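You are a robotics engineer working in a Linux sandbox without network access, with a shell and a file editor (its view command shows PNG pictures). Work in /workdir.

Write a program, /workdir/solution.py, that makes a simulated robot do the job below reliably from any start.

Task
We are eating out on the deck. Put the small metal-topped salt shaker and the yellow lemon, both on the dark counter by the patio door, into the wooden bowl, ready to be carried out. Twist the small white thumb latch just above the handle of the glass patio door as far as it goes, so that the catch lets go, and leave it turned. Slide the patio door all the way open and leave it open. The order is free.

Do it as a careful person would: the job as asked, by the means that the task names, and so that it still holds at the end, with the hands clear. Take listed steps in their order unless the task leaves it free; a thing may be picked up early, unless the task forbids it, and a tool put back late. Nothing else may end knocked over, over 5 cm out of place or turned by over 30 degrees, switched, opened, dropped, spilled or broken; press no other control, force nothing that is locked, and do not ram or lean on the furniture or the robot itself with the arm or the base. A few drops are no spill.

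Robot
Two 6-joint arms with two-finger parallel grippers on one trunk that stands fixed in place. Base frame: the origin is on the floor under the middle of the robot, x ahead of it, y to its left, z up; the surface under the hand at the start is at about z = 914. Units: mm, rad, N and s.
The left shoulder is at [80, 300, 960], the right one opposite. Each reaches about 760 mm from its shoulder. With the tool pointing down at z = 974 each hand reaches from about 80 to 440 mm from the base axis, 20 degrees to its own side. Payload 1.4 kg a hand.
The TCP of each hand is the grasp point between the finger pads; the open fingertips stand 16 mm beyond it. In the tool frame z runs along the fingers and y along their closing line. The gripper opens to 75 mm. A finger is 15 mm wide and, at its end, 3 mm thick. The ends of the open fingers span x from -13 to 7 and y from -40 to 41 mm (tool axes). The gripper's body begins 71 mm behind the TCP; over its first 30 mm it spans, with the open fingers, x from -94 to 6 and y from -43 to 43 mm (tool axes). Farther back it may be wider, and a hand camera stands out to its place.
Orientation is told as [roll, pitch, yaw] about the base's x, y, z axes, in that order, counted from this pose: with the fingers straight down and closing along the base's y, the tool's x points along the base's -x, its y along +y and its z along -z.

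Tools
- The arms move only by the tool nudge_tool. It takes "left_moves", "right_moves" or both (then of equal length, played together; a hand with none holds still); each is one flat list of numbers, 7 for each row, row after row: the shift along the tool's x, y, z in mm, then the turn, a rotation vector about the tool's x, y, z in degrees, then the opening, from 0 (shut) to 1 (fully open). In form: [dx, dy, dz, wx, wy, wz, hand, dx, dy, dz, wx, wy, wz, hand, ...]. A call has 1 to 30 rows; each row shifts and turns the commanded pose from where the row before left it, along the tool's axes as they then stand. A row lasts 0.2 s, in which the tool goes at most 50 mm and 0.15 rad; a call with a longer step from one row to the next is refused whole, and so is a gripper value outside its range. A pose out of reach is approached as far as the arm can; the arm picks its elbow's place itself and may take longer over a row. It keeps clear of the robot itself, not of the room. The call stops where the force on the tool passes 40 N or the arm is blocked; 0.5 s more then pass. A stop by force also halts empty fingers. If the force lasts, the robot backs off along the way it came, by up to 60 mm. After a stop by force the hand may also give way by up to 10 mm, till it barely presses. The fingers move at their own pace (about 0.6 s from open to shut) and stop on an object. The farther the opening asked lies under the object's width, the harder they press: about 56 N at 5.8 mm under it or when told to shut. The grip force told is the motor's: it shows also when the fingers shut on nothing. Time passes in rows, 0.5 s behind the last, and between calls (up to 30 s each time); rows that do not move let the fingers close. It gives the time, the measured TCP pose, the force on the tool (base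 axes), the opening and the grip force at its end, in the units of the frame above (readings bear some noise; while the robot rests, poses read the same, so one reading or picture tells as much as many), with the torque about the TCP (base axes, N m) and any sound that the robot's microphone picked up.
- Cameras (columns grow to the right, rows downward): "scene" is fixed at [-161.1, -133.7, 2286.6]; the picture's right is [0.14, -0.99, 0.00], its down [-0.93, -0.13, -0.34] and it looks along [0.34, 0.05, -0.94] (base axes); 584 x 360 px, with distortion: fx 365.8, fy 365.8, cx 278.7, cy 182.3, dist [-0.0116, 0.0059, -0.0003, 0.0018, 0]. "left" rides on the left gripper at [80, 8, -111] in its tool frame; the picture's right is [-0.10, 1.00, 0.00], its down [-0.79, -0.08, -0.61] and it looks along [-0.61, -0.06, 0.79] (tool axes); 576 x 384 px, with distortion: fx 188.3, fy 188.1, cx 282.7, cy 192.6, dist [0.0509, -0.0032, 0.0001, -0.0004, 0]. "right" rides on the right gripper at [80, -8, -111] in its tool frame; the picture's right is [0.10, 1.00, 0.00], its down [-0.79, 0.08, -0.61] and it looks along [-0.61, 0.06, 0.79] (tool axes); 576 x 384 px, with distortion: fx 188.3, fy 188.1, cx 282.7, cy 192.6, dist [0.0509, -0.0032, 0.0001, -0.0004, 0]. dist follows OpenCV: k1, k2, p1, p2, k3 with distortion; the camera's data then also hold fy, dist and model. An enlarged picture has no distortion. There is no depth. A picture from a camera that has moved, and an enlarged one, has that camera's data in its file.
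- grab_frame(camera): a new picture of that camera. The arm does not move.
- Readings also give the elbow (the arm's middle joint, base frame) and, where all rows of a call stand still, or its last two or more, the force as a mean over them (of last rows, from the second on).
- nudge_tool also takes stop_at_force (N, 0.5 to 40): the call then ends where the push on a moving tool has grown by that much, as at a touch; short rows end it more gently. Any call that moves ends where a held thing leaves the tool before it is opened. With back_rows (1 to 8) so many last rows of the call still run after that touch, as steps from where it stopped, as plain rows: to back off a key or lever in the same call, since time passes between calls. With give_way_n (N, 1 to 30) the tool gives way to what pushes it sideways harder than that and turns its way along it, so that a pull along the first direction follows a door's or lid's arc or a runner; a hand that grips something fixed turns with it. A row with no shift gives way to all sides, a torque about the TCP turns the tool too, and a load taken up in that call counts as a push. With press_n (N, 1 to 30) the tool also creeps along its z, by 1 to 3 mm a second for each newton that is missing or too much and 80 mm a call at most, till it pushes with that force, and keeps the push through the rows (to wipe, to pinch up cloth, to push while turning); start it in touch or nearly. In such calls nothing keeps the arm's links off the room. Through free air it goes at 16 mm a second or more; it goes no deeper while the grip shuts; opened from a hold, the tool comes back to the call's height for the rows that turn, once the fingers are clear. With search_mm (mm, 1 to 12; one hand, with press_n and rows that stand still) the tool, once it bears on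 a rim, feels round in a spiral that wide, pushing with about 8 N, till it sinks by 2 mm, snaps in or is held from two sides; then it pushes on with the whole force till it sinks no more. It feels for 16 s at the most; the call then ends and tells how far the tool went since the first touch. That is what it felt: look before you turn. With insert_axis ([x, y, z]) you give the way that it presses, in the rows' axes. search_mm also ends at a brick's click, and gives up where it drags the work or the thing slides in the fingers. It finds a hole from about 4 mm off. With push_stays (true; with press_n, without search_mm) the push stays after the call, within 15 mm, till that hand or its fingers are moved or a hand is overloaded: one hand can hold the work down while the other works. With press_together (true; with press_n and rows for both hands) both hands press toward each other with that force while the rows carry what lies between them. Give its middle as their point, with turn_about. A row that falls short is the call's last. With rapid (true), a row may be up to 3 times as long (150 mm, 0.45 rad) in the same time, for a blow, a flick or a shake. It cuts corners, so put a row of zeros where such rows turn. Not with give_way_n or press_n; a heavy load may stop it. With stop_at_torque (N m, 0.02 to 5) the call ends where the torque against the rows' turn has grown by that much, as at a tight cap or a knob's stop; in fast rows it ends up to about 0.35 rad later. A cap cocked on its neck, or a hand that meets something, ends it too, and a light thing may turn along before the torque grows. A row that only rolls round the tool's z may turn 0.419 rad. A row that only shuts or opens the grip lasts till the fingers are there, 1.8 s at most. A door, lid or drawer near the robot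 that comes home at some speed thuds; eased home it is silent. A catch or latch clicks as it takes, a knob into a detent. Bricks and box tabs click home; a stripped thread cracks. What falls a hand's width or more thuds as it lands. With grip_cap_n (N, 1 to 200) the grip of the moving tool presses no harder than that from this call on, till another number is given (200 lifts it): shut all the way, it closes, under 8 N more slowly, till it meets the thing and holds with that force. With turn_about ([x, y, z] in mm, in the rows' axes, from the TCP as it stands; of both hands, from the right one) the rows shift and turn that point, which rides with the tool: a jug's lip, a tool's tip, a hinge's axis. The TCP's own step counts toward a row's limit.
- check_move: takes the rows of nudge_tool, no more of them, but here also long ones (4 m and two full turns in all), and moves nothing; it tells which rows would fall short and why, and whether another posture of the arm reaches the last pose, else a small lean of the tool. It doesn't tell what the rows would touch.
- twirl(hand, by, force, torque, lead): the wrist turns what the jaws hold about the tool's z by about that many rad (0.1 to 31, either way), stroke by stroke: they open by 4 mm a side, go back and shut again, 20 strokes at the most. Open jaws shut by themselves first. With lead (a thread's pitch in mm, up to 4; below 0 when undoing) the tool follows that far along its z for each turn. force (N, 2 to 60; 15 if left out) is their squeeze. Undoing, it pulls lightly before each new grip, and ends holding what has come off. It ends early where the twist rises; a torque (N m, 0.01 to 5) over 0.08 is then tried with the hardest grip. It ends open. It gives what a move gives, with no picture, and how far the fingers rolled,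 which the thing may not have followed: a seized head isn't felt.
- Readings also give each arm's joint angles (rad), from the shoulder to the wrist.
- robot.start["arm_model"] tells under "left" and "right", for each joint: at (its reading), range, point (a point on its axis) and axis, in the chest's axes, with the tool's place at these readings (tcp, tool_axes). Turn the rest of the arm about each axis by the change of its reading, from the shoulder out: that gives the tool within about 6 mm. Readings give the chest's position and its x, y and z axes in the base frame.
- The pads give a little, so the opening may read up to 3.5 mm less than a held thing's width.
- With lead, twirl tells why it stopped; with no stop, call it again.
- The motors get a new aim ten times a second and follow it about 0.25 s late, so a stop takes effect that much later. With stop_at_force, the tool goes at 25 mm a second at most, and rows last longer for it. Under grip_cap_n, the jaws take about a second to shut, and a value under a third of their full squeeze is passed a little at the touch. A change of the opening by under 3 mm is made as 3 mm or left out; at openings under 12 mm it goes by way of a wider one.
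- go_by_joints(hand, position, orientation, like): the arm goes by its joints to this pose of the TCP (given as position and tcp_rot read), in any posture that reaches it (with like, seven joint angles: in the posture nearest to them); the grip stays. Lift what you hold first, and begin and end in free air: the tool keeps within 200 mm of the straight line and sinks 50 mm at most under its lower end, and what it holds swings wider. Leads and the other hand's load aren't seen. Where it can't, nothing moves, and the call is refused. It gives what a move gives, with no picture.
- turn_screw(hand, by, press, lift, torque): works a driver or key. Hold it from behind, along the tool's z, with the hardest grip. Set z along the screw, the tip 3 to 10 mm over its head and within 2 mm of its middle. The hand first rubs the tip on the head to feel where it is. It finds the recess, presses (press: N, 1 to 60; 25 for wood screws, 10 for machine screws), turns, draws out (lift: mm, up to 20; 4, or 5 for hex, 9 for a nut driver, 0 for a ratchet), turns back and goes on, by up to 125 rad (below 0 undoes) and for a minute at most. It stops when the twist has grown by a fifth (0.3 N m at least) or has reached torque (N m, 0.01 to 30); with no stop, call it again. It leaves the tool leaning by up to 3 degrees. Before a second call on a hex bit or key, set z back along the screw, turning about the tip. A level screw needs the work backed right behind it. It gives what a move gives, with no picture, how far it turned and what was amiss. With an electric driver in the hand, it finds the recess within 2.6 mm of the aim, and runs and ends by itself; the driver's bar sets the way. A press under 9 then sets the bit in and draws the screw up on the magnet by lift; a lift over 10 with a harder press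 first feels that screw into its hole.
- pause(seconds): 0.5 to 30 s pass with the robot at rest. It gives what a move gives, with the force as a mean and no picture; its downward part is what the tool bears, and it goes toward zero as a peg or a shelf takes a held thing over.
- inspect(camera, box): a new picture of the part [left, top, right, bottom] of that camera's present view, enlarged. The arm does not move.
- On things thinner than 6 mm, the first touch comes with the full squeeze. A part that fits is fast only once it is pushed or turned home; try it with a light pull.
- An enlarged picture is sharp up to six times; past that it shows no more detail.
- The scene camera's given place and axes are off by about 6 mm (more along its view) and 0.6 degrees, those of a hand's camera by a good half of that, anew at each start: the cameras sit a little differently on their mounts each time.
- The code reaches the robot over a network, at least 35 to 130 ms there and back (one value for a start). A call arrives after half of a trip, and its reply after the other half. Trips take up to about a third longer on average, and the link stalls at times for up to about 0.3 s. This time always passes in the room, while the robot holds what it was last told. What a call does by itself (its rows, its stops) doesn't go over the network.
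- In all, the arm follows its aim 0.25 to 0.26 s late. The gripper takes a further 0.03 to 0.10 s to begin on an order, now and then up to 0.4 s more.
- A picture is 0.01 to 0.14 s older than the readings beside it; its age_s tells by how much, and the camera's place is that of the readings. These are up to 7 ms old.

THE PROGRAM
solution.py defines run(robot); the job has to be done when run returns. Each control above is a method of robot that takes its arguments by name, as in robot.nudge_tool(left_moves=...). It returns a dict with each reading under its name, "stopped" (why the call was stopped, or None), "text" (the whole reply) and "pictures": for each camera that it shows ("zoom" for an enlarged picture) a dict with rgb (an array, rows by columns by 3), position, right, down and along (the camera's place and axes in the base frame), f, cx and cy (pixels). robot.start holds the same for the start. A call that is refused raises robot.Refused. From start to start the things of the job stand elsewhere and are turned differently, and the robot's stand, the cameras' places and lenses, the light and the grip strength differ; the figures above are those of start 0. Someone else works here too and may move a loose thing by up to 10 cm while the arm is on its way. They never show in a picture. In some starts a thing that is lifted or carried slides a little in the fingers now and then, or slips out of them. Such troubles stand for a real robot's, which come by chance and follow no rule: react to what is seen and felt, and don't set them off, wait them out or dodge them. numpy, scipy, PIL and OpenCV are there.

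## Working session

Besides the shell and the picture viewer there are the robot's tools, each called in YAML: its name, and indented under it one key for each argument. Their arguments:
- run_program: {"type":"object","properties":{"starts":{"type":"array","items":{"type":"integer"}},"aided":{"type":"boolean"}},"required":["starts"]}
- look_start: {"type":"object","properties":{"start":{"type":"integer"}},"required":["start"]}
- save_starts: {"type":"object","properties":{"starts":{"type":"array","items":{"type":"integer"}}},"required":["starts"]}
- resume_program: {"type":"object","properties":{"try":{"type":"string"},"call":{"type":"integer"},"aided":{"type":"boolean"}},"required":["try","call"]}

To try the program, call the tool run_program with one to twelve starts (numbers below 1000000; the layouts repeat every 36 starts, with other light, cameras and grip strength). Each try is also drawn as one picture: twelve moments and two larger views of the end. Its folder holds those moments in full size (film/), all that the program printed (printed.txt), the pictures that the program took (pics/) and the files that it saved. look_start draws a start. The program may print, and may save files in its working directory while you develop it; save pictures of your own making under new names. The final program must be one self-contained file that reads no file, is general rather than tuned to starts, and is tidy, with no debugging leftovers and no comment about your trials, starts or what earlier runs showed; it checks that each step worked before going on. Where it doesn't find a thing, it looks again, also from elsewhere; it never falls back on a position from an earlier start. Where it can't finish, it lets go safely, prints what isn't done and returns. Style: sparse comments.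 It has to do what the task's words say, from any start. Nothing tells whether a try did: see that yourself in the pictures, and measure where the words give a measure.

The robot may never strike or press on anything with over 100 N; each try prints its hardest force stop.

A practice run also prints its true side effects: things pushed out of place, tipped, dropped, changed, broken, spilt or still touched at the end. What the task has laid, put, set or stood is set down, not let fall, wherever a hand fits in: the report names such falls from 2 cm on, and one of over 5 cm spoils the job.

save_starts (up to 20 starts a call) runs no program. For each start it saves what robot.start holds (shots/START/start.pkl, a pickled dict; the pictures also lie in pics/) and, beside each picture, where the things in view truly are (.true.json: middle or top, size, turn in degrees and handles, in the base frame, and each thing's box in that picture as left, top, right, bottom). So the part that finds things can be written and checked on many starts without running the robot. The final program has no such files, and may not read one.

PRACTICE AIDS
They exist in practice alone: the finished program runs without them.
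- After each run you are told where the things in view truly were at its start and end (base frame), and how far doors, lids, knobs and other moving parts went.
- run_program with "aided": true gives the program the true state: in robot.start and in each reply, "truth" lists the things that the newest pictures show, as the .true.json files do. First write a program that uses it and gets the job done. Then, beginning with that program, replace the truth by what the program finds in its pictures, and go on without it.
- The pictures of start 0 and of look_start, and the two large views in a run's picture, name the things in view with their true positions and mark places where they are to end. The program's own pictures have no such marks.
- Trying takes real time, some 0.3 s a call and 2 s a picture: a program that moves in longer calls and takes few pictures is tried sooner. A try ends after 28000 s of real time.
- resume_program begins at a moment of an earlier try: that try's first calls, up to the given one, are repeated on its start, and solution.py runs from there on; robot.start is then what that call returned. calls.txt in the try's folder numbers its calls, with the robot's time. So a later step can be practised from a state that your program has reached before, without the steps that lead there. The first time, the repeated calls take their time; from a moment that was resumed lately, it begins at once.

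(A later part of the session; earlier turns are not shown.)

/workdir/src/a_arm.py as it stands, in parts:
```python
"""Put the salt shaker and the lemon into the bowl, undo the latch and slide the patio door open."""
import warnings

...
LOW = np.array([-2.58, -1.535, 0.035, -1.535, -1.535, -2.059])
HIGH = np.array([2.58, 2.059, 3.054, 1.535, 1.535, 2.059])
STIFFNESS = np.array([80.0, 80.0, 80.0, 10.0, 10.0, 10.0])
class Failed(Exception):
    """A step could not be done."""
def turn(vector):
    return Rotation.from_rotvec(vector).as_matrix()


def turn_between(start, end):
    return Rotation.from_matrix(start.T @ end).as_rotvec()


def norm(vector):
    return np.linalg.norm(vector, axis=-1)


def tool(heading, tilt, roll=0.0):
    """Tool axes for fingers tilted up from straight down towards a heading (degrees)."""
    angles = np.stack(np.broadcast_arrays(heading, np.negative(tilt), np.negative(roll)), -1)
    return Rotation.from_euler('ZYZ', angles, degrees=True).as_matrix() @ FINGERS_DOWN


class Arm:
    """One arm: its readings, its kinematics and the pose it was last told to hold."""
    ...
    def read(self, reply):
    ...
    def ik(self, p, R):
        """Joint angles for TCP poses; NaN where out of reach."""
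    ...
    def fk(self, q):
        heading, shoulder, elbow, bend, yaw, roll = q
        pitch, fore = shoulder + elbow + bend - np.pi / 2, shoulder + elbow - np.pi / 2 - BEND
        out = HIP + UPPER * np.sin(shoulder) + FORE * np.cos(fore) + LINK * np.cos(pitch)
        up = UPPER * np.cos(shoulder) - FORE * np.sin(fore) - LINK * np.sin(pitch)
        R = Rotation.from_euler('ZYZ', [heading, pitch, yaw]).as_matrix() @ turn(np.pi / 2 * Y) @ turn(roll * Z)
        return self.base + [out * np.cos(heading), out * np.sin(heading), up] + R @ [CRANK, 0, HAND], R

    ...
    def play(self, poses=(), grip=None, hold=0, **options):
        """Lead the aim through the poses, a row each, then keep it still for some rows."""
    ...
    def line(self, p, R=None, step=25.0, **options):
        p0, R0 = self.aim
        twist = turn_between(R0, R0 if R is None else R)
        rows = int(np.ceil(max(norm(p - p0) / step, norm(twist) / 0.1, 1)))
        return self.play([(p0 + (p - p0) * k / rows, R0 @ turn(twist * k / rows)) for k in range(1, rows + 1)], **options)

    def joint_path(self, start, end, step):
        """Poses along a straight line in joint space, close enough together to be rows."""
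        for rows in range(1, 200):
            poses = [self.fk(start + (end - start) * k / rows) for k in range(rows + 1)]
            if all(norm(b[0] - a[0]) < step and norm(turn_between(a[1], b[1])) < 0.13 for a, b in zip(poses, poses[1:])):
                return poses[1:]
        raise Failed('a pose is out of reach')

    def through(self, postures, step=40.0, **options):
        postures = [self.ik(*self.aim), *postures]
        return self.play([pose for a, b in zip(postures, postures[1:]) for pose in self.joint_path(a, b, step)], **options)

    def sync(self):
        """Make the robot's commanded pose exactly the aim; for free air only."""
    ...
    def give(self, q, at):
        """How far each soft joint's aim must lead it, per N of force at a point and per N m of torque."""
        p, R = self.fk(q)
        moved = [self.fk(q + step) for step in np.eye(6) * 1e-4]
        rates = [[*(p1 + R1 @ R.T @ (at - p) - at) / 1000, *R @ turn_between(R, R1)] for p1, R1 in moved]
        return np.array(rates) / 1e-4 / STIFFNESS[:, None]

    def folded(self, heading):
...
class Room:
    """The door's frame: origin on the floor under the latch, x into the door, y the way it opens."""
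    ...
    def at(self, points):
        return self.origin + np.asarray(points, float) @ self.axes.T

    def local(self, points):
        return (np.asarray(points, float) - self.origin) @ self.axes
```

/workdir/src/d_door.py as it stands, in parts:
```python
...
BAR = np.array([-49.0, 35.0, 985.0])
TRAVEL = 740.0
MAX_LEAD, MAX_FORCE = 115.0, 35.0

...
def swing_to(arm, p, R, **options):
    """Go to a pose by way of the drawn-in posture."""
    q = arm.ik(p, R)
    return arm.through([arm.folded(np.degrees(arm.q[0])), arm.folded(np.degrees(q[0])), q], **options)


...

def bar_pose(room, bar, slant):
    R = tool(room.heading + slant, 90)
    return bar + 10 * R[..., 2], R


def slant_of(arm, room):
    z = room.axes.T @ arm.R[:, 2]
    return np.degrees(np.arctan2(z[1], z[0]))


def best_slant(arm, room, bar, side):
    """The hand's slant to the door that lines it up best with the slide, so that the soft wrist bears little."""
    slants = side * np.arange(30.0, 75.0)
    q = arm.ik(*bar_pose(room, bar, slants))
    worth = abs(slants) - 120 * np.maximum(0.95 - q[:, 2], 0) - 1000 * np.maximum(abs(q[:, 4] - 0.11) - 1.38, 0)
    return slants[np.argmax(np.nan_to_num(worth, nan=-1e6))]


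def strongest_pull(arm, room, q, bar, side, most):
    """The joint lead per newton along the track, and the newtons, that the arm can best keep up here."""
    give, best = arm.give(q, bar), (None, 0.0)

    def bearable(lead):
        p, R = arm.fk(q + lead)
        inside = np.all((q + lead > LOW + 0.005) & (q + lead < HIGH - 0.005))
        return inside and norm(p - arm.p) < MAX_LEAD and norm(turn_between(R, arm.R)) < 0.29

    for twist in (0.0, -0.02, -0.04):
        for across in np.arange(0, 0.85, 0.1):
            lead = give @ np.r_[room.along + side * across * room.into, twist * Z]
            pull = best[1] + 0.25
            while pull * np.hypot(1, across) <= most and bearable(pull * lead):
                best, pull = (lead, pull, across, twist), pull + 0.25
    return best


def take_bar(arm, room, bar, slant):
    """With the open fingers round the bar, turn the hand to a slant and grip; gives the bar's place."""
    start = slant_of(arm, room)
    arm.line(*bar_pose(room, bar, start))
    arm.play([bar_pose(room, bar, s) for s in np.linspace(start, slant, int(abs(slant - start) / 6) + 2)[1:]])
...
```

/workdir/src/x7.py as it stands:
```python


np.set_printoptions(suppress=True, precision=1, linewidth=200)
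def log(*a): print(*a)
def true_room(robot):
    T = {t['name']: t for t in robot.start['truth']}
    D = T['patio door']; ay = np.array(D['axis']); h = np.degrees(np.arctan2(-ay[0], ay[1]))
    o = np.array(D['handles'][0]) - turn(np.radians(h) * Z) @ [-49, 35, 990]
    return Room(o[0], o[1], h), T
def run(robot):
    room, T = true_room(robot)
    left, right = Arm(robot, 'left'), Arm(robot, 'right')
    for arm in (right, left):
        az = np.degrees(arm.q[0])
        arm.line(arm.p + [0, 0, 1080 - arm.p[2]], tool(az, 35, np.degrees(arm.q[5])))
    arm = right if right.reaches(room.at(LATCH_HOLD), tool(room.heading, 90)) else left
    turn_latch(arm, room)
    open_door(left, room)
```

run_program:
  starts: [4,2,17]
  aided: true

```text
start 4: the program crashed; ended at 201 s after 166 calls; force stops 3, the hardest at 40 N; side effects: patio door was not taken as far as it goes; picture: runs/029_start4/film.png
truly, at the start (base frame, mm): salt shaker middle [383.0, -540.0, 958.0], turned -157.0 degrees; wooden bowl middle [166.0, -670.0, 970.0], turned 48.0 degrees; lemon middle [413.0, -734.0, 942.0], turned -18.0 degrees; patio door latch middle [671.0, -102.0, 1132.0], turned to -0.0 degrees (shut 0.0, open 50.0); patio door middle [698.0, 297.0, 993.0], slid to 0.0 (shut 0.0, open 740.0)
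truly, at the end (base frame, mm): salt shaker middle [383.0, -540.0, 958.0], turned -157.0 degrees; wooden bowl middle [166.0, -670.0, 970.0], turned 48.0 degrees; lemon middle [413.0, -734.0, 942.0], turned -18.0 degrees; patio door latch middle [671.0, 126.0, 1141.0], turned to 49.9 degrees (shut 0.0, open 50.0); patio door middle [698.0, 528.0, 993.0], slid to 231.0 (shut 0.0, open 740.0)
truly, parts that move: patio door latch turns from 0 (shut) to 50 (open) degrees: -0 at the start, -0 to 50 on the way, 49.9 at the end; patio door slides from 0 (shut) to 740 (open) mm: 0 at the start, 0 to 231 on the way, 231 at the end
5.8 
270 s-71 F30.0/34.2+0 k0.2 m-1.2 d4.0 [  6. -28.   2.] 15.8 
274 s-71 F34.2/34.2+0 k0.2 m-1.4 d3.8 [-6. -2.  1.] 15.8 stopped in row 2 (left hand): the arm was blocked (hand on s
bar -69.0 15.8 [-54.1 268.3 976.6] [-52.  268.  981.3] -70.0
277 s-70 F18.0/34.2+0 k0.2 m-0.7 d7.3 [  6. -16.  -1.] 15.8 
284 s-70 F23.2/34.2+0 k0.2 m-0.9 d2.5 [  5. -22.   1.] 15.8 
286 s-70 F29.8/34.2+0 k0.2 m-1.2 d2.6 [ 14. -27.   0.] 15.8 
289 s-69 F34.0/34.0+0 k0.2 m-1.4 d-7.0 [-4. -3.  1.] 15.8 stopped in row 1 (left hand): the arm was blocked (hand on s
bar -69.0 15.8 [-55.9 273.  974.7] [-53.6 271.8 981. ] -70.0
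281 s-70 F18.0/34.2+0 k0.2 m-0.7 d7.8 [  4. -16.   1.] 15.8 
288 s-69 F23.0/34.2+0 k0.2 m-0.9 d2.0 [  6. -23.   1.] 15.8 
290 s-69 F29.8/34.2+0 k0.2 m-1.2 d3.1 [  9. -26.   0.] 15.8 
293 s-69 F34.0/34.0+0 k0.2 m-1.4 d-7.3 [-6. -4.  0.] 15.8 stopped in row 1 (left hand): the arm was blocked (hand on s
bar -68.0 15.8 [-56.9 277.  975.5] [-54.4 276.4 980.3] -69.0
285 s-69 F18.0/34.2+0 k0.2 m-0.7 d7.8 [  7. -15.   2.] 15.8 
293 s-69 F23.0/34.2+0 k0.2 m-0.9 d2.2 [ 11. -22.   1.] 15.8 
295 s-69 F29.7/34.2+0 k0.2 m-1.2 d3.1 [  9. -27.   1.] 15.8 
298 s-68 F34.0/34.0+0 k0.2 m-1.4 d-6.7 [-4. -3.  0.] 15.8 stopped in row 1 (left hand): the arm was blocked (hand on s
bar -68.0 15.8 [-58.4 282.1 975. ] [-55.9 281.1 979.9] -69.0
290 s-69 F18.0/34.2+0 k0.2 m-0.7 d7.7 [  1. -16.   2.] 15.8 
297 s-68 F23.0/34.2+0 k0.2 m-0.9 d2.3 [  4. -24.   0.] 15.8 
300 s-68 F29.7/34.2+0 k0.2 m-1.2 d3.3 [  7. -29.   2.] 15.8 
303 s-68 F34.2/34.2+0 k0.2 m-1.4 d-6.7 [-6. -4.  0.] 15.8 stopped in row 1 (left hand): the arm was blocked (hand on s
bar -67.0 14.8 [-60.1 287.5 972.3] [-57.2 286.5 979.5] -68.0
295 s-68 F18.0/34.2+0 k0.2 m-0.7 d7.6 [  3. -16.   0.] 14.8 
303 s-67 F23.0/34.2+0 k0.2 m-0.9 d78.1 [ 1.  1. -0.] 0.0 stopped in row 2 (left hand): the held thing left the tool; 
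bar 0 0.0 [-47.5 382.3 973.2] [-48.7 381.7 977.2] -0.0
Traceback (most recent call last):
  File "solution.py", line 340, in run
    open_door(left, room)
    ~~~~~~~~~^^^^^^^^^^^^
  File "solution.py", line 314, in open_door
    bar = take_bar(arm, room, bar, 0)
  File "solution.py", line 257, in take_bar
    raise Failed('the handle is not in the grip')
<run_path>.Failed: the handle is not in the grip

start 2: the program crashed; ended at 143 s after 122 calls; force stops 7, the hardest at 40 N; side effects: patio door was not taken as far as it goes; picture: runs/029_start2/film.png
truly, at the start (base frame, mm): salt shaker middle [431.0, -607.0, 958.0], turned -53.0 degrees; wooden bowl middle [187.0, -656.0, 970.0], turned 88.0 degrees; lemon middle [476.0, -781.0, 942.0], turned 85.0 degrees; patio door latch middle [721.0, -152.0, 1132.0], turned to -0.0 degrees (shut 0.0, open 50.0); patio door middle [748.0, 247.0, 993.0], slid to 0.0 (shut 0.0, open 740.0)
truly, at the end (base frame, mm): salt shaker middle [431.0, -607.0, 958.0], turned -53.0 degrees; wooden bowl middle [187.0, -656.0, 970.0], turned 88.0 degrees; lemon middle [476.0, -781.0, 942.0], turned 85.0 degrees; patio door latch middle [721.0, 100.0, 1141.0], turned to 49.4 degrees (shut 0.0, open 50.0); patio door middle [748.0, 503.0, 993.0], slid to 255.2 (shut 0.0, open 740.0)
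truly, parts that move: patio door latch turns from 0 (shut) to 50 (open) degrees: -0 at the start, -0 to 50 on the way, 49.4 at the end; patio door slides from 0 (shut) to 740 (open) mm: 0 at the start, 0 to 255.2 on the way, 255.2 at the end
18.0/31.2+0 k0.5 m-0.7 d4.6 [ 14. -18.   1.] 15.8 
139 s-62 F24.2/31.2+0 k0.5 m-1.0 d1.9 [ 15. -24.   1.] 15.8 
141 s-62 F31.2/31.2+0 k0.5 m-1.2 d12.2 [ 16. -25.   1.] 16.1 
153 s-63 F31.2/31.2+0 k0.5 m-1.2 d10.2 [ 18. -27.   1.] 16.1 
164 s-64 F31.2/31.2+0 k0.5 m-1.2 d11.4 [ 18. -26.   2.] 16.1 
175 s-65 F31.2/31.2+0 k0.5 m-1.2 d11.4 [ 23. -28.   0.] 16.1 
186 s-66 F31.2/31.2+0 k0.4 m-1.2 d14.6 [ 15. -26.   0.] 16.1 
201 s-67 F31.2/31.2+0 k0.5 m-1.2 d-0.6 [-6.  0.  1.] 16.1 stopped in row 1 (left hand): the force on the tool passed i
bar -68.0 16.1 [-36.2 190.9 980.2] [-34.4 190.7 988.8] -68.0
199 s-68 F18.0/31.8+0 k0.4 m-0.7 d6.5 [ 17. -18.   0.] 16.1 
206 s-68 F23.0/31.5+0 k0.4 m-0.9 d1.8 [ 11. -24.   1.] 16.1 
208 s-68 F29.3/31.5+0 k0.4 m-1.2 d7.7 [ 15. -26.   1.] 16.1 
215 s-68 F31.2/31.2+0 k0.4 m-1.2 d14.4 [ 17. -26.   1.] 16.1 
230 s-69 F31.2/31.2+0 k0.4 m-1.2 d16.8 [  9. -24.   2.] 16.1 
247 s-69 F31.2/31.2+0 k0.5 m-1.2 d16.0 [ 15. -24.   0.] 16.1 
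263 s-70 F31.2/31.2+0 k0.5 m-1.2 d12.8 [ 18. -26.   2.] 16.1 
275 s-70 F31.2/31.2+0 k0.5 m-1.2 d3.4 [-2. -2.  2.] 16.1 stopped in row 1 (left hand): the force on the tool passed i
bar -72.0 15.8 [-35.8 269.6 993.9] [-35.8 268.9 990.2] -72.0
278 s-72 F18.0/31.2+0 k0.5 m-0.7 d6.2 [ 12. -17.   1.] 15.8 
285 s-71 F23.2/31.2+0 k0.5 m-0.9 d1.6 [ 14. -23.   1.] 15.8 
286 s-71 F29.8/31.2+0 k0.5 m-1.2 d8.8 [ 18. -26.   1.] 15.8 
295 s-71 F31.2/31.2+0 k0.5 m-1.2 d14.8 [ 24. -26.   1.] 15.8 
310 s-71 F31.2/31.2+0 k0.5 m-1.2 d4.6 [-3.  0. -0.] 15.6 stopped in row 2 (left hand): the force on the tool passed i
bar -71.0 15.4 [-37.1 305.2 990.9] [-36.  304.6 990.7] -71.0
314 s-71 F18.0/31.2+0 k0.5 m-0.7 d6.6 [ 15. -17.  -0.] 15.4 
320 s-71 F23.0/31.2+0 k0.5 m-0.9 d1.8 [ 16. -23.   0.] 15.4 
322 s-71 F29.4/31.2+0 k0.5 m-1.2 d105.0 [ 0. -0. -1.] 0.0 stopped in row 2 (left hand): the held thing left the tool; 
bar 0 0.0 [-48.5 428.2 975.6] [-49.  426.9 982. ] 0.0
Traceback (most recent call last):
  File "solution.py", line 340, in run
    open_door(left, room)
    ~~~~~~~~~^^^^^^^^^^^^
  File "solution.py", line 314, in open_door
    bar = take_bar(arm, room, bar, 0)
  File "solution.py", line 257, in take_bar
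    raise Failed('the handle is not in the grip')
<run_path>.Failed: the handle is not in the grip

start 17: the program crashed; ended at 106 s after 83 calls; force stops 1, the hardest at 40 N; side effects: patio door was not taken as far as it goes; picture: runs/029_start17/film.png
truly, at the start (base frame, mm): salt shaker middle [601.0, -99.0, 958.0], turned 49.0 degrees; wooden bowl middle [515.0, -315.0, 970.0], turned -28.0 degrees; lemon middle [723.0, -201.0, 942.0], turned -114.0 degrees; patio door latch middle [546.0, 402.0, 1132.0], turned to -0.0 degrees (shut 0.0, open 50.0); patio door middle [283.0, 704.0, 993.0], slid to 0.0 (shut 0.0, open 740.0)
truly, at the end (base frame, mm): salt shaker middle [601.0, -99.0, 958.0], turned 49.0 degrees; wooden bowl middle [515.0, -315.0, 970.0], turned -28.0 degrees; lemon middle [723.0, -201.0, 942.0], turned -114.0 degrees; patio door latch middle [394.0, 554.0, 1141.0], turned to 50.0 degrees (shut 0.0, open 50.0); patio door middle [129.0, 858.0, 993.0], slid to 218.5 (shut 0.0, open 740.0)
truly, parts that move: patio door latch turns from 0 (shut) to 50 (open) degrees: -0 at the start, -0 to 50 on the way, 50 at the end; patio door slides from 0 (shut) to 740 (open) mm: 0 at the start, 0 to 218.5 on the way, 218.5 at the end
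 -67.0
151 s-67 F18.0/35.0+0 k0.0 m-0.7 d4.4 [  1. -16.   0.] 13.9 
155 s-67 F29.2/35.0+0 k0.0 m-1.2 d2.7 [  2. -26.  -1.] 13.9 
158 s-66 F35.0/35.0+0 k0.0 m-1.4 d8.4 [  0. -25.   1.] 13.9 
166 s-66 F35.0/35.0+0 k0.0 m-1.4 d7.1 [  1. -27.   0.] 13.9 
173 s-66 F35.0/35.0+0 k0.0 m-1.4 d6.9 [ -0. -27.   0.] 13.9 
180 s-66 F35.0/35.0+0 k0.0 m-1.4 d7.2 [ -2. -26.   0.] 13.9 
187 s-65 F35.0/35.0+0 k0.0 m-1.4 d6.1 [  3. -26.  -0.] 13.9 
194 s-65 F35.0/35.0+0 k0.0 m-1.4 d6.8 [  0. -26.   1.] 13.9 
200 s-65 F35.0/35.0+0 k0.0 m-1.4 d7.1 [ -1. -26.  -0.] 13.9 
207 s-65 F35.0/35.0+0 k0.0 m-1.4 d7.8 [ -1. -28.  -0.] 13.9 
bar -57.0 13.8 [-46.7 203.1 982.4] [-46.6 202.9 983. ] -58.0
211 s-58 F18.0/34.8+0 k0.1 m-0.7 d4.5 [  0. -17.   0.] 13.8 
216 s-57 F28.0/34.8+0 k0.1 m-1.1 d2.3 [  2. -28.   0.] 13.8 
218 s-57 F34.8/34.8+0 k0.1 m-1.4 d6.7 [  2. -26.   0.] 13.8 
225 s-57 F34.8/34.8+0 k0.1 m-1.4 d6.0 [  8. -27.  -1.] 13.9 
231 s-57 F34.8/34.8+0 k0.1 m-1.4 d5.6 [  1. -28.   2.] 13.9 
237 s-57 F34.8/34.8+0 k0.1 m-1.4 d5.1 [  4. -26.   0.] 13.9 
242 s-57 F34.8/34.8+0 k0.1 m-1.4 d5.7 [  4. -26.  -1.] 13.9 
247 s-57 F34.8/34.8+0 k0.1 m-1.4 d5.7 [  2. -29.  -1.] 13.9 
253 s-57 F34.8/34.8+0 k0.1 m-1.4 d4.4 [  3. -28.  -1.] 13.9 
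257 s-57 F34.8/34.8+0 k0.1 m-1.4 d5.3 [  4. -28.  -0.] 13.9 
bar 0 17.4 [-41.9 256.  982.7] [-42.8 257.4 982.4] 0.0
Traceback (most recent call last):
  File "solution.py", line 340, in run
    open_door(left, room)
    ~~~~~~~~~^^^^^^^^^^^^
  File "solution.py", line 316, in open_door
    bar = take_bar(arm, room, bar, best_slant(arm, room, bar, side))
  File "solution.py", line 253, in take_bar
    arm.sync()
    ~~~~~~~~^^
  File "solution.py", line 139, in sync
    self.read(self.robot.go_by_joints(hand=self.side, position=p.tolist(), orientation=angles.tolist(),
              ~~~~~~~~~~~~~~~~~~~~~~~^^^^^^^^^^^^^^^^^^^^^^^^^^^^^^^^^^^^^^^^^^^^^^^^^^^^^^^^^^^^^^^^^^
Refused: it found no way there; nothing moved
```

```bash
cd /workdir; cat > src/x9.py <<'E'


np.set_printoptions(suppress=True, precision=3, linewidth=200)
def log(*a): pass
def true_room(robot):
    T = {t['name']: t for t in robot.start['truth']}
    D = T['patio door']; ay = np.array(D['axis']); h = np.degrees(np.arctan2(-ay[0], ay[1]))
    o = np.array(D['handles'][0]) - turn(np.radians(h) * Z) @ [-49, 35, 990]
    return Room(o[0], o[1], h), T
def run(robot):
    room, T = true_room(robot); arm = Arm(robot, 'left')
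    arm.line(arm.p + [0, 0, 1080 - arm.p[2]], tool(0, 35))
    bar = room.at(BAR); p, R = bar_pose(room, bar, -60); p = p + 10 * R[:, 2]
    swing_to(arm, p - 90 * R[:, 2] - 40 * room.into, R, grip=42); arm.sync(); arm.line(p - 50 * R[:, 2]); arm.line(p, step=10)
    for name, k, m, fz in [('axis', 0.58, 0, 0), ('same', 0.1, 0, 0), ('opp', 0.58, 0.05, 0), ('vert', 0.58, 0, 0.6), ('neg', 0.3, 0.05, 0)]:
        arm.line(p, R); arm.sync(); arm.play(grip=0, hold=4)
        q = arm.q.copy(); lead = arm.give(q, bar) @ np.r_[-room.along + k * room.into + fz * Z, m * Z]
        last = None
        for F in [8, 14] + list(np.arange(16, 45, 1.0)):
            qc = q + F * lead; ok = arm.play(arm.joint_path(arm.ik(*arm.aim), qc, 30), hold=2)
            pc, Rc = arm.fk(qc)
            if not ok: break
            qm = arm.q.copy(); last = f'F{F} lag {norm(pc - arm.p):.0f} rot {norm(turn_between(Rc, arm.R)):.3f} dq {qc - qm} f {arm.force.round(0)}'
            pm, Rm = arm.p, arm.R
        print(name, last, '\n    next lag %.0f rot %.3f' % (norm(pc - pm), norm(turn_between(Rc, Rm))), qc - qm, (arm.stopped or '')[17:70])
        arm.line(arm.p, arm.R); arm.play(grip=42, hold=3)
E
cat src/a_arm.py src/d_door.py src/x9.py > solution.py
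```

```text
(no output)
```

run_program:
  starts: [29,17]
  aided: true

```text
start 29: the program ran to its end; ended at 127 s after 108 calls; force stops 3, the hardest at 42 N; side effects: patio door was not taken as far as it goes; picture: runs/030_start29/film.png
truly, at the start (base frame, mm): salt shaker middle [461.0, -458.0, 958.0], turned -130.0 degrees; wooden bowl middle [294.0, -609.0, 970.0], turned 32.0 degrees; lemon middle [463.0, -668.0, 942.0], turned -93.0 degrees; patio door latch middle [671.0, -52.0, 1132.0], turned to -0.0 degrees (shut 0.0, open 50.0); patio door middle [698.0, 347.0, 993.0], slid to 0.0 (shut 0.0, open 740.0); top counter drawer middle [253.0, -777.0, 802.0], slid to 0.0 (shut 0.0, open 400.0); tumbler middle [384.0, -800.0, 960.0], turned -90.0 degrees
truly, at the end (base frame, mm): salt shaker middle [461.0, -458.0, 958.0], turned -130.0 degrees; wooden bowl middle [294.0, -609.0, 970.0], turned 32.0 degrees; lemon middle [463.0, -668.0, 942.0], turned -93.0 degrees; patio door latch middle [671.0, -52.0, 1132.0], turned to -0.0 degrees (shut 0.0, open 50.0); patio door middle [698.0, 347.0, 993.0], slid to 0.0 (shut 0.0, open 740.0); top counter drawer middle [253.0, -777.0, 802.0], slid to 0.0 (shut 0.0, open 400.0); tumbler middle [384.0, -800.0, 960.0], turned -90.0 degrees
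truly, parts that move: patio door latch turns from 0 (shut) to 50 (open) degrees: -0 at the start, -0 to -0 on the way, -0 at the end; patio door slides from 0 (shut) to 740 (open) mm: 0 at the start, 0 to 0 on the way, 0 at the end; top counter drawer slides from 0 (shut) to 400 (open) mm: 0 at the start, 0 to 0 on the way, 0 at the end
axis F33.0 lag 103 rot 0.235 dq [-0.141  0.01  -0.061 -0.116 -0.011  0.017] f [-17.  31.  -1.] 
    next lag 107 rot 0.242 [-0.146  0.01  -0.063 -0.12  -0.011  0.017] (left hand): the force on the tool passed its limit a
same F29.0 lag 137 rot 0.352 dq [-0.171  0.004 -0.03  -0.041 -0.178 -0.035] f [-6. 28. -1.] 
    next lag 142 rot 0.364 [-0.178  0.004 -0.031 -0.043 -0.184 -0.037] (left hand): the arm was blocked (hand on something o
opp F29.0 lag 69 rot 0.154 dq [-0.101  0.01  -0.063 -0.093  0.092  0.014] f [-21.  28.  -1.] 
    next lag 71 rot 0.159 [-0.105  0.01  -0.065 -0.098  0.097  0.014] (left hand): the force on the tool passed its limit a
vert F17.0 lag 140 rot 0.409 dq [-0.071 -0.068 -0.082 -0.248 -0.008  0.006] f [-14.  16. -10.] 
    next lag 149 rot 0.434 [-0.076 -0.072 -0.087 -0.263 -0.008  0.006] (left hand): the arm was blocked (hand on something o
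neg F30.0 lag 93 rot 0.160 dq [-0.136  0.01  -0.046 -0.067  0.008 -0.012] f [-15.  28.  -1.] 
    next lag 96 rot 0.165 [-0.141  0.01  -0.047 -0.07   0.009 -0.013] (left hand): the force on the tool passed its limit a

start 17: the program ran to its end; ended at 188 s after 151 calls; force stops 4, the hardest at 42 N; side effects: patio door was not taken as far as it goes; picture: runs/030_start17/film.png
truly, at the start (base frame, mm): salt shaker middle [601.0, -99.0, 958.0], turned 49.0 degrees; wooden bowl middle [515.0, -315.0, 970.0], turned -28.0 degrees; lemon middle [723.0, -201.0, 942.0], turned -114.0 degrees; patio door latch middle [546.0, 402.0, 1132.0], turned to -0.0 degrees (shut 0.0, open 50.0); patio door middle [283.0, 704.0, 993.0], slid to 0.0 (shut 0.0, open 740.0)
truly, at the end (base frame, mm): salt shaker middle [601.0, -99.0, 958.0], turned 49.0 degrees; wooden bowl middle [515.0, -315.0, 970.0], turned -28.0 degrees; lemon middle [723.0, -201.0, 942.0], turned -114.0 degrees; patio door latch middle [546.0, 402.0, 1132.0], turned to -0.0 degrees (shut 0.0, open 50.0); patio door middle [283.0, 704.0, 993.0], slid to 0.0 (shut 0.0, open 740.0)
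truly, parts that move: patio door latch turns from 0 (shut) to 50 (open) degrees: -0 at the start, -0 to -0 on the way, -0 at the end; patio door slides from 0 (shut) to 740 (open) mm: 0 at the start, 0 to 0 on the way, 0 at the end
axis F37.0 lag 74 rot 0.242 dq [-0.094  0.005 -0.094 -0.129 -0.008  0.004] f [-35.   9.  -4.] 
    next lag 76 rot 0.249 [-0.097  0.005 -0.097 -0.133 -0.008  0.004] (left hand): the force on the tool passed its limit a
same F44.0 lag 112 rot 0.432 dq [-0.164  0.001 -0.056 -0.061 -0.26  -0.072] f [-28.  24.  -1.] 
    next lag 112 rot 0.432 [-0.164  0.001 -0.056 -0.061 -0.26  -0.072] 
opp F33.0 lag 63 rot 0.202 dq [-0.055  0.007 -0.088 -0.11   0.119  0.002] f [-34.   3.  -2.] 
    next lag 65 rot 0.209 [-0.057  0.007 -0.09  -0.114  0.124  0.002] (left hand): the force on the tool passed its limit a
vert F29.0 lag 175 rot 0.643 dq [-0.071 -0.079 -0.144 -0.41  -0.009  0.007] f [-27.   5. -18.] 
    next lag 181 rot 0.666 [-0.074 -0.082 -0.149 -0.425 -0.009  0.007] (left hand): the force on the tool passed its limit a
neg F39.0 lag 61 rot 0.165 dq [-0.091  0.009 -0.077 -0.087  0.003 -0.036] f [-34.   9.  -2.] 
    next lag 63 rot 0.169 [-0.094  0.01  -0.079 -0.09   0.004 -0.037] (left hand): the force on the tool passed its limit a
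```

```bash
cd /workdir; head -42 runs/029_start4/printed.txt | cut -c1-110; python3 - <<'E'
s=open('/workdir/src/x9.py').read()
s=s.replace("[('axis', 0.58, 0, 0), ('same', 0.1, 0, 0), ('opp', 0.58, 0.05, 0), ('vert', 0.58, 0, 0.6), ('neg', 0.3, 0.05, 0)]","[('same2', 0.1, 0, 0), ('same8', 0.1, 0, 0), ('same0', 0.1, 0, 0), ('vert8', 0.58, 0, 0.6)]")
s=s.replace("hold=2)","hold=int(name[-1]))").replace("np.arange(16, 45, 1.0)","np.arange(16, 45, 2.0)").replace("[17:70]","[8:70]").replace("[8, 14]","[8, 12, 14]")
open('/workdir/src/x9.py','w').write(s)
E
cat src/a_arm.py src/d_door.py src/x9.py > solution.py
```

```text
touch [ -14.3    0.1 1126.4] [-3.8 -1.3 -1.1] None
latch 11.9 [ -2.3  -0.6 -51.6] [1.4 0.6 0. ] True None
bar -74.0 14.8 [-46.5  27.  990.1] [-46.2  25.4 985. ] -73.0
35 s-73 F18.0/33.5+0 k0.3 m-0.7 d7.7 [ 22. -23.   1.] 14.8 
43 s-72 F23.6/33.5+0 k0.3 m-0.9 d2.2 [ 16. -25.   2.] 14.4 
45 s-71 F31.1/33.5+0 k0.3 m-1.2 d-2.9 [-4. -1.  2.] 14.4 stopped in row 2 (left hand): the force on the tool p
bar -74.0 14.8 [-47.   31.2 991.9] [-44.4  31.4 985.4] -73.0
40 s-73 F18.0/33.5+0 k0.3 m-0.4 d7.3 [ 17. -21.   2.] 14.8 
48 s-72 F25.2/33.5+0 k0.3 m-1.0 d3.1 [ 21. -29.   1.] 14.8 
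51 s-72 F32.5/33.5+0 k0.3 m-1.3 d-1.7 [-5.  0. -2.] 14.8 stopped in row 2 (left hand): the force on the tool p
bar -74.0 15.1 [-47.8  39.1 988.2] [-45.2  38.8 985.6] -73.0
48 s-73 F18.0/33.5+0 k0.3 m-0.4 d7.4 [ 14. -19.   2.] 15.1 
55 s-73 F25.3/33.5+0 k0.3 m-1.0 d2.3 [ 20. -29.   1.] 15.1 
57 s-72 F32.9/33.5+0 k0.3 m-1.3 d14.3 [  9. -26.   1.] 15.1 
72 s-73 F33.5/33.5+0 k0.3 m-1.3 d16.5 [  8. -25.   3.] 15.1 
88 s-74 F33.5/33.5+0 k0.3 m-0.7 d16.7 [ 14. -27.   3.] 15.1 
105 s-74 F33.8/33.8+0 k0.2 m-1.4 d0.9 [-7.  1.  1.] 15.1 stopped in row 2 (left hand): the force on the tool p
bar -74.0 15.5 [-49.   95.6 975.6] [-47.4  95.1 985. ] -75.0
104 s-75 F18.0/34.2+0 k0.2 m-0.7 d7.5 [ 18. -20.  -1.] 15.5 
112 s-74 F23.1/34.0+0 k0.2 m-0.9 d1.9 [  7. -22.   1.] 15.5 
114 s-74 F30.1/34.0+0 k0.2 m-1.2 d6.3 [ 10. -29.   1.] 15.5 
120 s-74 F34.0/34.0+0 k0.2 m-1.4 d14.8 [ 11. -28.   1.] 15.5 
135 s-76 F34.2/34.2+0 k0.2 m-1.4 d16.2 [  8. -25.   2.] 15.8 
151 s-77 F34.2/34.2+0 k0.2 m-1.4 d16.5 [ 10. -26.   1.] 15.8 
168 s-78 F34.2/34.2+0 k0.2 m-1.4 d22.3 [  5. -24.   0.] 15.8 
190 s-79 F34.2/34.2+0 k0.2 m-1.4 d7.0 [-8. -0.  2.] 15.8 stopped in row 2 (left hand): the arm was blocked (ha
bar -74.0 15.8 [-51.  186.9 977.2] [-48.7 186.8 984. ] -75.0
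196 s-75 F18.0/34.2+0 k0.2 m-0.7 d7.6 [ 12. -16.   0.] 15.8 
203 s-75 F23.2/34.2+0 k0.2 m-0.9 d2.5 [ 11. -23.   2.] 15.8 
206 s-74 F30.0/34.2+0 k0.2 m-1.2 d5.4 [ 14. -28.   1.] 15.8 
211 s-74 F34.2/34.2+0 k0.2 m-1.4 d9.5 [-3.  1.  0.] 15.8 stopped in row 2 (left hand): the arm was blocked (ha
bar -74.0 15.8 [-51.4 210.4 979.5] [-49.9 210.7 983.2] -74.0
220 s-74 F18.0/34.2+0 k0.2 m-0.7 d6.4 [  8. -16.   2.] 15.8 
226 s-74 F23.5/34.2+0 k0.2 m-0.9 d2.3 [ 13. -24.   2.] 15.8 
229 s-74 F30.3/34.2+0 k0.2 m-1.2 d6.3 [ 13. -27.   2.] 15.8 
235 s-74 F34.2/34.2+0 k0.2 m-1.4 d8.4 [-6. -0.  1.] 15.8 stopped in row 2 (left hand): the arm was blocked (ha
bar -73.0 15.8 [-51.7 232.9 976.3] [-51.1 233.1 982.3] -73.0
243 s-73 F18.0/34.2+0 k0.2 m-0.7 d5.8 [  7. -17.   2.] 15.8 
248 s-73 F23.7/34.2+0 k0.2 m-0.9 d2.5 [ 12. -24.  -0.] 15.8 
251 s-73 F30.4/34.2+0 k0.2 m-1.2 d4.7 [  9. -27.   2.] 15.8 
255 s-73 F34.2/34.2+0 k0.2 m-1.4 d6.5 [-8. -0.  1.] 15.8 stopped in row 2 (left hand): the arm was blocked (ha
bar -71.0 15.8 [-52.8 251.6 974.1] [-51.  251.6 981.9] -72.0
```

run_program:
  starts: [29,4]
  aided: true

```text
start 29: the program ran to its end; ended at 86 s after 62 calls; force stops 0; side effects: patio door was not taken as far as it goes; picture: runs/031_start29/film.png
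truly, at the start (base frame, mm): salt shaker middle [461.0, -458.0, 958.0], turned -130.0 degrees; wooden bowl middle [294.0, -609.0, 970.0], turned 32.0 degrees; lemon middle [463.0, -668.0, 942.0], turned -93.0 degrees; patio door latch middle [671.0, -52.0, 1132.0], turned to -0.0 degrees (shut 0.0, open 50.0); patio door middle [698.0, 347.0, 993.0], slid to 0.0 (shut 0.0, open 740.0); top counter drawer middle [253.0, -777.0, 802.0], slid to 0.0 (shut 0.0, open 400.0); tumbler middle [384.0, -800.0, 960.0], turned -90.0 degrees
truly, at the end (base frame, mm): salt shaker middle [461.0, -458.0, 958.0], turned -130.0 degrees; wooden bowl middle [294.0, -609.0, 970.0], turned 32.0 degrees; lemon middle [463.0, -668.0, 942.0], turned -93.0 degrees; patio door latch middle [671.0, -52.0, 1132.0], turned to -0.0 degrees (shut 0.0, open 50.0); patio door middle [698.0, 347.0, 993.0], slid to 0.0 (shut 0.0, open 740.0); top counter drawer middle [253.0, -777.0, 802.0], slid to 0.0 (shut 0.0, open 400.0); tumbler middle [384.0, -800.0, 960.0], turned -90.0 degrees
truly, parts that move: patio door latch turns from 0 (shut) to 50 (open) degrees: -0 at the start, -0 to -0 on the way, -0 at the end; patio door slides from 0 (shut) to 740 (open) mm: 0 at the start, 0 to 0 on the way, 0 at the end; top counter drawer slides from 0 (shut) to 400 (open) mm: 0 at the start, 0 to 0 on the way, 0 at the end
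same2 F28.0 lag 133 rot 0.337 dq [-0.169  0.005 -0.028 -0.039 -0.166 -0.026] f [-2. 26. -0.] 
    next lag 143 rot 0.363 [-0.182  0.005 -0.03  -0.043 -0.179 -0.03 ] in row 3 (left hand): the arm was blocked (hand on something o
same8 F28.0 lag 133 rot 0.337 dq [-0.165  0.006 -0.029 -0.04  -0.169 -0.034] f [ 1. 23. -0.] 
    next lag 143 rot 0.363 [-0.178  0.006 -0.03  -0.044 -0.181 -0.038] in row 4 (left hand): the arm was blocked (hand on something o
same0 F30.0 lag 142 rot 0.364 dq [-0.177  0.006 -0.034 -0.04  -0.184 -0.036] f [ 1. 26. -2.] 
    next lag 152 rot 0.390 [-0.19   0.006 -0.036 -0.044 -0.196 -0.04 ] in row 1 (left hand): the arm was blocked (hand on something o
vert8 F12 lag 98 rot 0.290 dq [-0.05  -0.048 -0.058 -0.176 -0.007  0.006] f [-8. 11. -8.] 
    next lag 116 rot 0.340 [-0.06  -0.057 -0.068 -0.207 -0.008  0.005] in row 9 (left hand): the arm was blocked (hand on something o

start 4: the program ran to its end; ended at 96 s after 68 calls; force stops 1, the hardest at 40 N; side effects: patio door was not taken as far as it goes; picture: runs/031_start4/film.png
truly, at the start (base frame, mm): salt shaker middle [383.0, -540.0, 958.0], turned -157.0 degrees; wooden bowl middle [166.0, -670.0, 970.0], turned 48.0 degrees; lemon middle [413.0, -734.0, 942.0], turned -18.0 degrees; patio door latch middle [671.0, -102.0, 1132.0], turned to -0.0 degrees (shut 0.0, open 50.0); patio door middle [698.0, 297.0, 993.0], slid to 0.0 (shut 0.0, open 740.0)
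truly, at the end (base frame, mm): salt shaker middle [383.0, -540.0, 958.0], turned -157.0 degrees; wooden bowl middle [166.0, -670.0, 970.0], turned 48.0 degrees; lemon middle [413.0, -734.0, 942.0], turned -18.0 degrees; patio door latch middle [671.0, -102.0, 1132.0], turned to -0.0 degrees (shut 0.0, open 50.0); patio door middle [698.0, 297.0, 993.0], slid to 0.0 (shut 0.0, open 740.0)
truly, parts that move: patio door latch turns from 0 (shut) to 50 (open) degrees: -0 at the start, -0 to -0 on the way, -0 at the end; patio door slides from 0 (shut) to 740 (open) mm: 0 at the start, 0 to 0 on the way, 0 at the end
same2 F28.0 lag 138 rot 0.337 dq [-0.167  0.007 -0.032 -0.052 -0.163 -0.027] f [-10.  29.  -1.] 
    next lag 148 rot 0.363 [-0.18   0.007 -0.033 -0.057 -0.175 -0.032] in row 3 (left hand): the arm was blocked (hand on something o
same8 F28.0 lag 139 rot 0.341 dq [-0.166  0.007 -0.032 -0.052 -0.168 -0.032] f [-7. 28. -1.] 
    next lag 149 rot 0.367 [-0.179  0.007 -0.033 -0.057 -0.18  -0.036] in row 4 (left hand): the arm was blocked (hand on something o
same0 F42.0 lag 217 rot 0.508 dq [-0.27  -0.006 -0.018 -0.105 -0.226 -0.058] f [-20.  24.  -0.] 
    next lag 228 rot 0.534 [-0.283 -0.006 -0.02  -0.11  -0.238 -0.062] in row 1 (left hand): the force on the tool passed its limit a
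vert8 F12 lag 103 rot 0.293 dq [-0.047 -0.05  -0.058 -0.177 -0.007  0.005] f [-4.  9. -7.] 
    next lag 121 rot 0.343 [-0.056 -0.059 -0.067 -0.208 -0.007  0.005] in row 9 (left hand): the arm was blocked (hand on something o
```

```bash
cd /workdir; python3 - <<'E'
s=open('/workdir/src/x9.py').read()
s=s[:s.index("    for name, k, m, fz")]
s+='''    for name, k, m, joint, seq, kw in [
            ('alt', 0.1, 0.03, 0, [.05, .1, .15] + [.19, .21] * 7, {}),
            ('decay', 0.1, 0.03, 0, [.05, .1, .16, .22] + list(np.linspace(.215, .18, 10)), {}),
            ('rapid', 0.1, 0.03, 0, [.05, .1] + [.16, .26] * 7 + [.16], {'rapid': True}),
            ('const.2', 0.1, 0.03, 0, [.05, .1, .15] + [.2] * 12, {}),
            ('const.185', 0.1, 0.03, 0, [.05, .1, .15] + [.185] * 12, {}),
            ('wrist.25', -0.4, -0.04, 4, [.06, .12, .19] + [.25] * 12, {}),
            ('wrist.21', -0.4, -0.04, 4, [.06, .12, .19] + [.21] * 12, {})]:
        arm.line(p, R); arm.sync(); arm.play(grip=0, hold=4)
        q = arm.q.copy(); lead = arm.give(q, bar) @ np.r_[-room.along + k * room.into, m * Z]; lead /= abs(lead[joint])
        ok = arm.play([arm.fk(q + a * lead) for a in seq], **kw)
        print(name, 'lead', lead.round(2), 'dq', q + seq[-1] * lead - arm.q, arm.force.round(0), (arm.stopped or '')[8:70])
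        arm.line(arm.p, arm.R); arm.play(grip=42, hold=3)
'''
open('/workdir/src/x10.py','w').write(s)
E
cat src/a_arm.py src/d_door.py src/x10.py > solution.py
```

```text
(no output)
```

run_program:
  starts: [29]
  aided: true

```text
start 29: the program ran to its end; ended at 70 s after 47 calls; force stops 0; side effects: patio door was not taken as far as it goes; picture: runs/032_start29/film.png
truly, at the start (base frame, mm): salt shaker middle [461.0, -458.0, 958.0], turned -130.0 degrees; wooden bowl middle [294.0, -609.0, 970.0], turned 32.0 degrees; lemon middle [463.0, -668.0, 942.0], turned -93.0 degrees; patio door latch middle [671.0, -52.0, 1132.0], turned to -0.0 degrees (shut 0.0, open 50.0); patio door middle [698.0, 347.0, 993.0], slid to 0.0 (shut 0.0, open 740.0); top counter drawer middle [253.0, -777.0, 802.0], slid to 0.0 (shut 0.0, open 400.0); tumbler middle [384.0, -800.0, 960.0], turned -90.0 degrees
truly, at the end (base frame, mm): salt shaker middle [461.0, -458.0, 958.0], turned -130.0 degrees; wooden bowl middle [294.0, -609.0, 970.0], turned 32.0 degrees; lemon middle [463.0, -668.0, 942.0], turned -93.0 degrees; patio door latch middle [671.0, -52.0, 1132.0], turned to -0.0 degrees (shut 0.0, open 50.0); patio door middle [698.0, 347.0, 993.0], slid to 0.0 (shut 0.0, open 740.0); top counter drawer middle [253.0, -777.0, 802.0], slid to 0.0 (shut 0.0, open 400.0); tumbler middle [384.0, -800.0, 960.0], turned -90.0 degrees
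truly, parts that move: patio door latch turns from 0 (shut) to 50 (open) degrees: -0 at the start, -0 to -0 on the way, -0 at the end; patio door slides from 0 (shut) to 740 (open) mm: 0 at the start, 0 to 0 on the way, 0 at the end; top counter drawer slides from 0 (shut) to 400 (open) mm: 0 at the start, 0 to 0 on the way, 0 at the end
alt lead [-1.    0.02 -0.13 -0.33 -0.49 -0.33] dq [-0.205  0.01  -0.035 -0.065 -0.119 -0.048] [-1.  3.  1.] in row 7 (left hand): the arm was blocked (hand on something o
decay lead [-1.    0.02 -0.14 -0.34 -0.51 -0.34] dq [-0.173  0.006 -0.033 -0.05  -0.111 -0.042] [-1.  4.  0.] in row 7 (left hand): the arm was blocked (hand on something o
rapid lead [-1.    0.02 -0.13 -0.33 -0.51 -0.33] dq [-0.139  0.004 -0.034 -0.019 -0.102 -0.021] [-17.  25.  -1.] 
const.2 lead [-1.    0.02 -0.13 -0.32 -0.5  -0.32] dq [-0.193  0.005 -0.033 -0.057 -0.116 -0.049] [ 0.  1. -1.] in row 10 (left hand): the arm was blocked (hand on something 
const.185 lead [-1.    0.02 -0.13 -0.33 -0.5  -0.32] dq [-0.164  0.005 -0.032 -0.046 -0.099 -0.037] [-8. 28. -0.] 
wrist.25 lead [-0.55 -0.    0.    0.01 -1.   -0.23] dq [-0.132 -0.    -0.002  0.006 -0.262 -0.049] [ 2.  1. -0.] in row 15 (left hand): the arm was blocked (hand on something 
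wrist.21 lead [-0.55 -0.    0.    0.01 -1.   -0.24] dq [-0.104  0.002 -0.002  0.009 -0.201 -0.03 ] [ 6. 10.  0.]
```

```bash
cd /workdir
python3 - <<'E'
s=open('/workdir/src/a_arm.py').read()
s=s.replace('''        """How far each soft joint's aim must lead it, per N of force at a point and per N m of torque."""
        p, R = self.fk(q)
        moved = [self.fk(q + step) for step in np.eye(6) * 1e-4]
        rates = [[*(p1 + R1 @ R.T @ (at - p) - at) / 1000, *R @ turn_between(R, R1)] for p1, R1 in moved]
        return np.array(rates) / 1e-4 / STIFFNESS[:, None]
''','''        """How far each soft joint's aim must lead it, per newton that the hand exerts at a point."""
        p, R = self.fk(q)
        moved = [self.fk(q + step) for step in np.eye(6) * 1e-4]
        levers = np.array([p1 + R1 @ R.T @ (at - p) - at for p1, R1 in moved]) / 1e-4
        return levers / 1000 / STIFFNESS[:, None]
''')
s=s.replace('''        self.read(self.robot.go_by_joints(hand=self.side, position=p.tolist(), orientation=angles.tolist(),
                                          like=[float(v) for v in like]))
''','''        with contextlib.suppress(self.robot.Refused):
            self.read(self.robot.go_by_joints(hand=self.side, position=p.tolist(), orientation=angles.tolist(),
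                                              like=[float(v) for v in like]))
''').replace('import warnings','import contextlib\nimport warnings')
open('/workdir/src/a_arm.py','w').write(s)
s=open('/workdir/src/d_door.py').read()
s=s[:s.index('def bar_pose')]
s=s.replace('MAX_LEAD, MAX_FORCE = 115.0, 35.0','STEADY_LEAD = np.array([0.15, 0.15, 0.15, 0.17, 0.17, 0.17])\nBAR_DEPTH = 18.0').replace('985.0','980.0')
s+='''def bar_pose(room, bar, slant):
    R = tool(room.heading + slant, 90)
    return bar + BAR_DEPTH * R[..., 2], R


def slant_of(arm, room):
    z = room.axes.T @ arm.R[:, 2]
    return np.degrees(np.arctan2(z[1], z[0]))


def best_slant(arm, room, bar, side):
    """The hand's slant to the door that lines it up best with the slide, so that the soft wrist bears little."""
    slants = side * np.arange(30.0, 69.0)
    worth = abs(slants)
    for ahead in (0, 100):
        q = arm.ik(*bar_pose(room, bar + ahead * room.along, slants))
        worth = worth - 60 * np.maximum(1.15 - np.nan_to_num(q[:, 2]), 0) - 1000 * np.maximum(abs(q[:, 4]) - 1.42, 0)
    return slants[np.argmax(worth)]


def tug(arm, room, q, bar, side, pull):
    """Low and high joint leads whose mean pulls so hard along the track, with the least peak of force.

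    The joints cannot keep up more than STEADY_LEAD, so a stiff door is moved in short tugs."""
    give, choices = arm.give(q, bar), []
    for across in np.arange(0, 1.0, 0.05):
        mean = pull * give @ (room.along + side * across * room.into)
        low = min(1.0, np.min(STEADY_LEAD / np.maximum(abs(mean), 1e-6)))
        high = q + (2 - low) * mean
        beyond = np.maximum(np.maximum(LOW - high, high - HIGH) + 0.01, 0).sum()
        choices.append((np.hypot(1, across + 0.2) * (1.6 - 0.6 * low) + 5 * beyond, across, low, mean))
    _, across, low, mean = min(choices, key=lambda choice: choice[0])
    tug.info = f'k{across:.2f} low{low:.2f}'
    return [np.clip(q + share * mean, LOW + 0.01, HIGH - 0.01) for share in (low, 2 - low)]


def take_bar(arm, room, bar, slant):
    """With the open fingers round the bar, turn the hand to a slant and grip; gives the bar's place."""
    start = slant_of(arm, room)
    arm.line(*bar_pose(room, bar, start))
    arm.play([bar_pose(room, bar, s) for s in np.linspace(start, slant, int(abs(slant - start) / 6) + 2)[1:]])
    arm.sync()
    arm.play(grip=0, hold=4)
    log('bar', slant, arm.opening, room.local(arm.p), room.local(arm.aim[0]), slant_of(arm, room).round())
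    if not 10 < arm.opening < 24:
        raise Failed('the handle is not in the grip')
    across = arm.R[:, 1] * [1, 1, 0]
    return bar + across * ((arm.p - bar) @ across)


def slide(arm, room, bar, side, until, end, pull):
    """Lead the gripped handle along its track, pulling (side -1) or pushing (side 1), while this grip serves."""
    grip, height = arm.R.T @ (bar - arm.p), arm.p[2]
    places = [room.local(bar)[1]]
    stuck = False
    while places[-1] < until and not stuck:
        slant = slant_of(arm, room)
        if len(places) > 3 and (abs(slant - best_slant(arm, room, bar, side)) > 12 or arm.q[4] < -1.48):
            break
        q = arm.ik(np.r_[arm.p[:2], height], tool(room.heading + slant, 90))
        low, high = tug(arm, room, q, bar, side, pull)
        poses = arm.joint_path(arm.ik(*arm.aim), low, 25)
        tugs = [] if np.allclose(low, high) else [arm.fk(high), arm.fk(low)] * 3
        ok = arm.play(poses + tugs, rapid=bool(tugs))
        bar = arm.p + arm.R @ grip
        places.append(room.local(bar)[1])
        moved = places[-1] - places[-2]
        log(f'{places[-1]:.0f} s{slant:.0f} F{pull:.1f} {tug.info} d{moved:.1f}', (room.axes.T @ arm.force).round(), arm.opening, (arm.stopped or '')[11:50])
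        if arm.opening < 8:
            raise Failed('the handle slipped from the grip')
        near_end = places[-1] > end - 35
        pull = min(pull + (np.clip(0.25 * ((8 if near_end else 14) - moved), -3, 2) if ok else -3), 37)
        wait = 5 if near_end else 16
        stuck = len(places) > wait + 1 and max(places[-wait:]) < max(places[:-wait]) + 3
    for _ in range(2):
        arm.through([arm.q], step=25)
    bar = arm.p + arm.R @ grip - 2 * room.along
    arm.play(grip=42, hold=3)
    return bar, pull - 3, stuck


def open_door(arm, room):
    bar = room.at(BAR)
    p, R = bar_pose(room, bar, best_slant(arm, room, bar, -1))
    swing_to(arm, p - 90 * R[:, 2] - 40 * room.into, R, grip=42)
    arm.sync()
    arm.line(p - 60 * R[:, 2])
    arm.line(p, step=10)
    middle, end = room.local(arm.base)[1] + 10, BAR[1] + TRAVEL
    side, pull = -1, 19.0
    for _ in range(10):
        if side < 0 and room.local(bar)[1] > middle - 25:
            side = 1
            bar = take_bar(arm, room, bar, 0)
            arm.play(grip=42, hold=3)
        bar = take_bar(arm, room, bar, best_slant(arm, room, bar, side))
        bar, pull, stuck = slide(arm, room, bar, side, middle if side < 0 else end + 60, end, pull)
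        if stuck:
            break
    log('end', room.local(bar))
    arm.line(arm.aim[0] - 60 * arm.aim[1][:, 2])
    arm.line(arm.aim[0] - 60 * room.into)
'''
open('/workdir/src/d_door.py','w').write(s)
s=open('/workdir/src/x7.py').read()
s=s.replace("def log(*a): print(*a)","LOG=[]\ndef log(*a): LOG.append(' '.join(str(x) for x in a))").replace("def run(robot):","def run(robot):\n    try: job(robot)\n    finally: open('log.txt','w').write('\\n'.join(LOG)); print(len(LOG), 'lines', sum('blocked' in l for l in LOG), 'blocked', LOG[-1])\ndef job(robot):")
open('/workdir/src/x7.py','w').write(s)
E
cat src/a_arm.py src/d_door.py src/x7.py > solution.py
```

```text
(no output)
```

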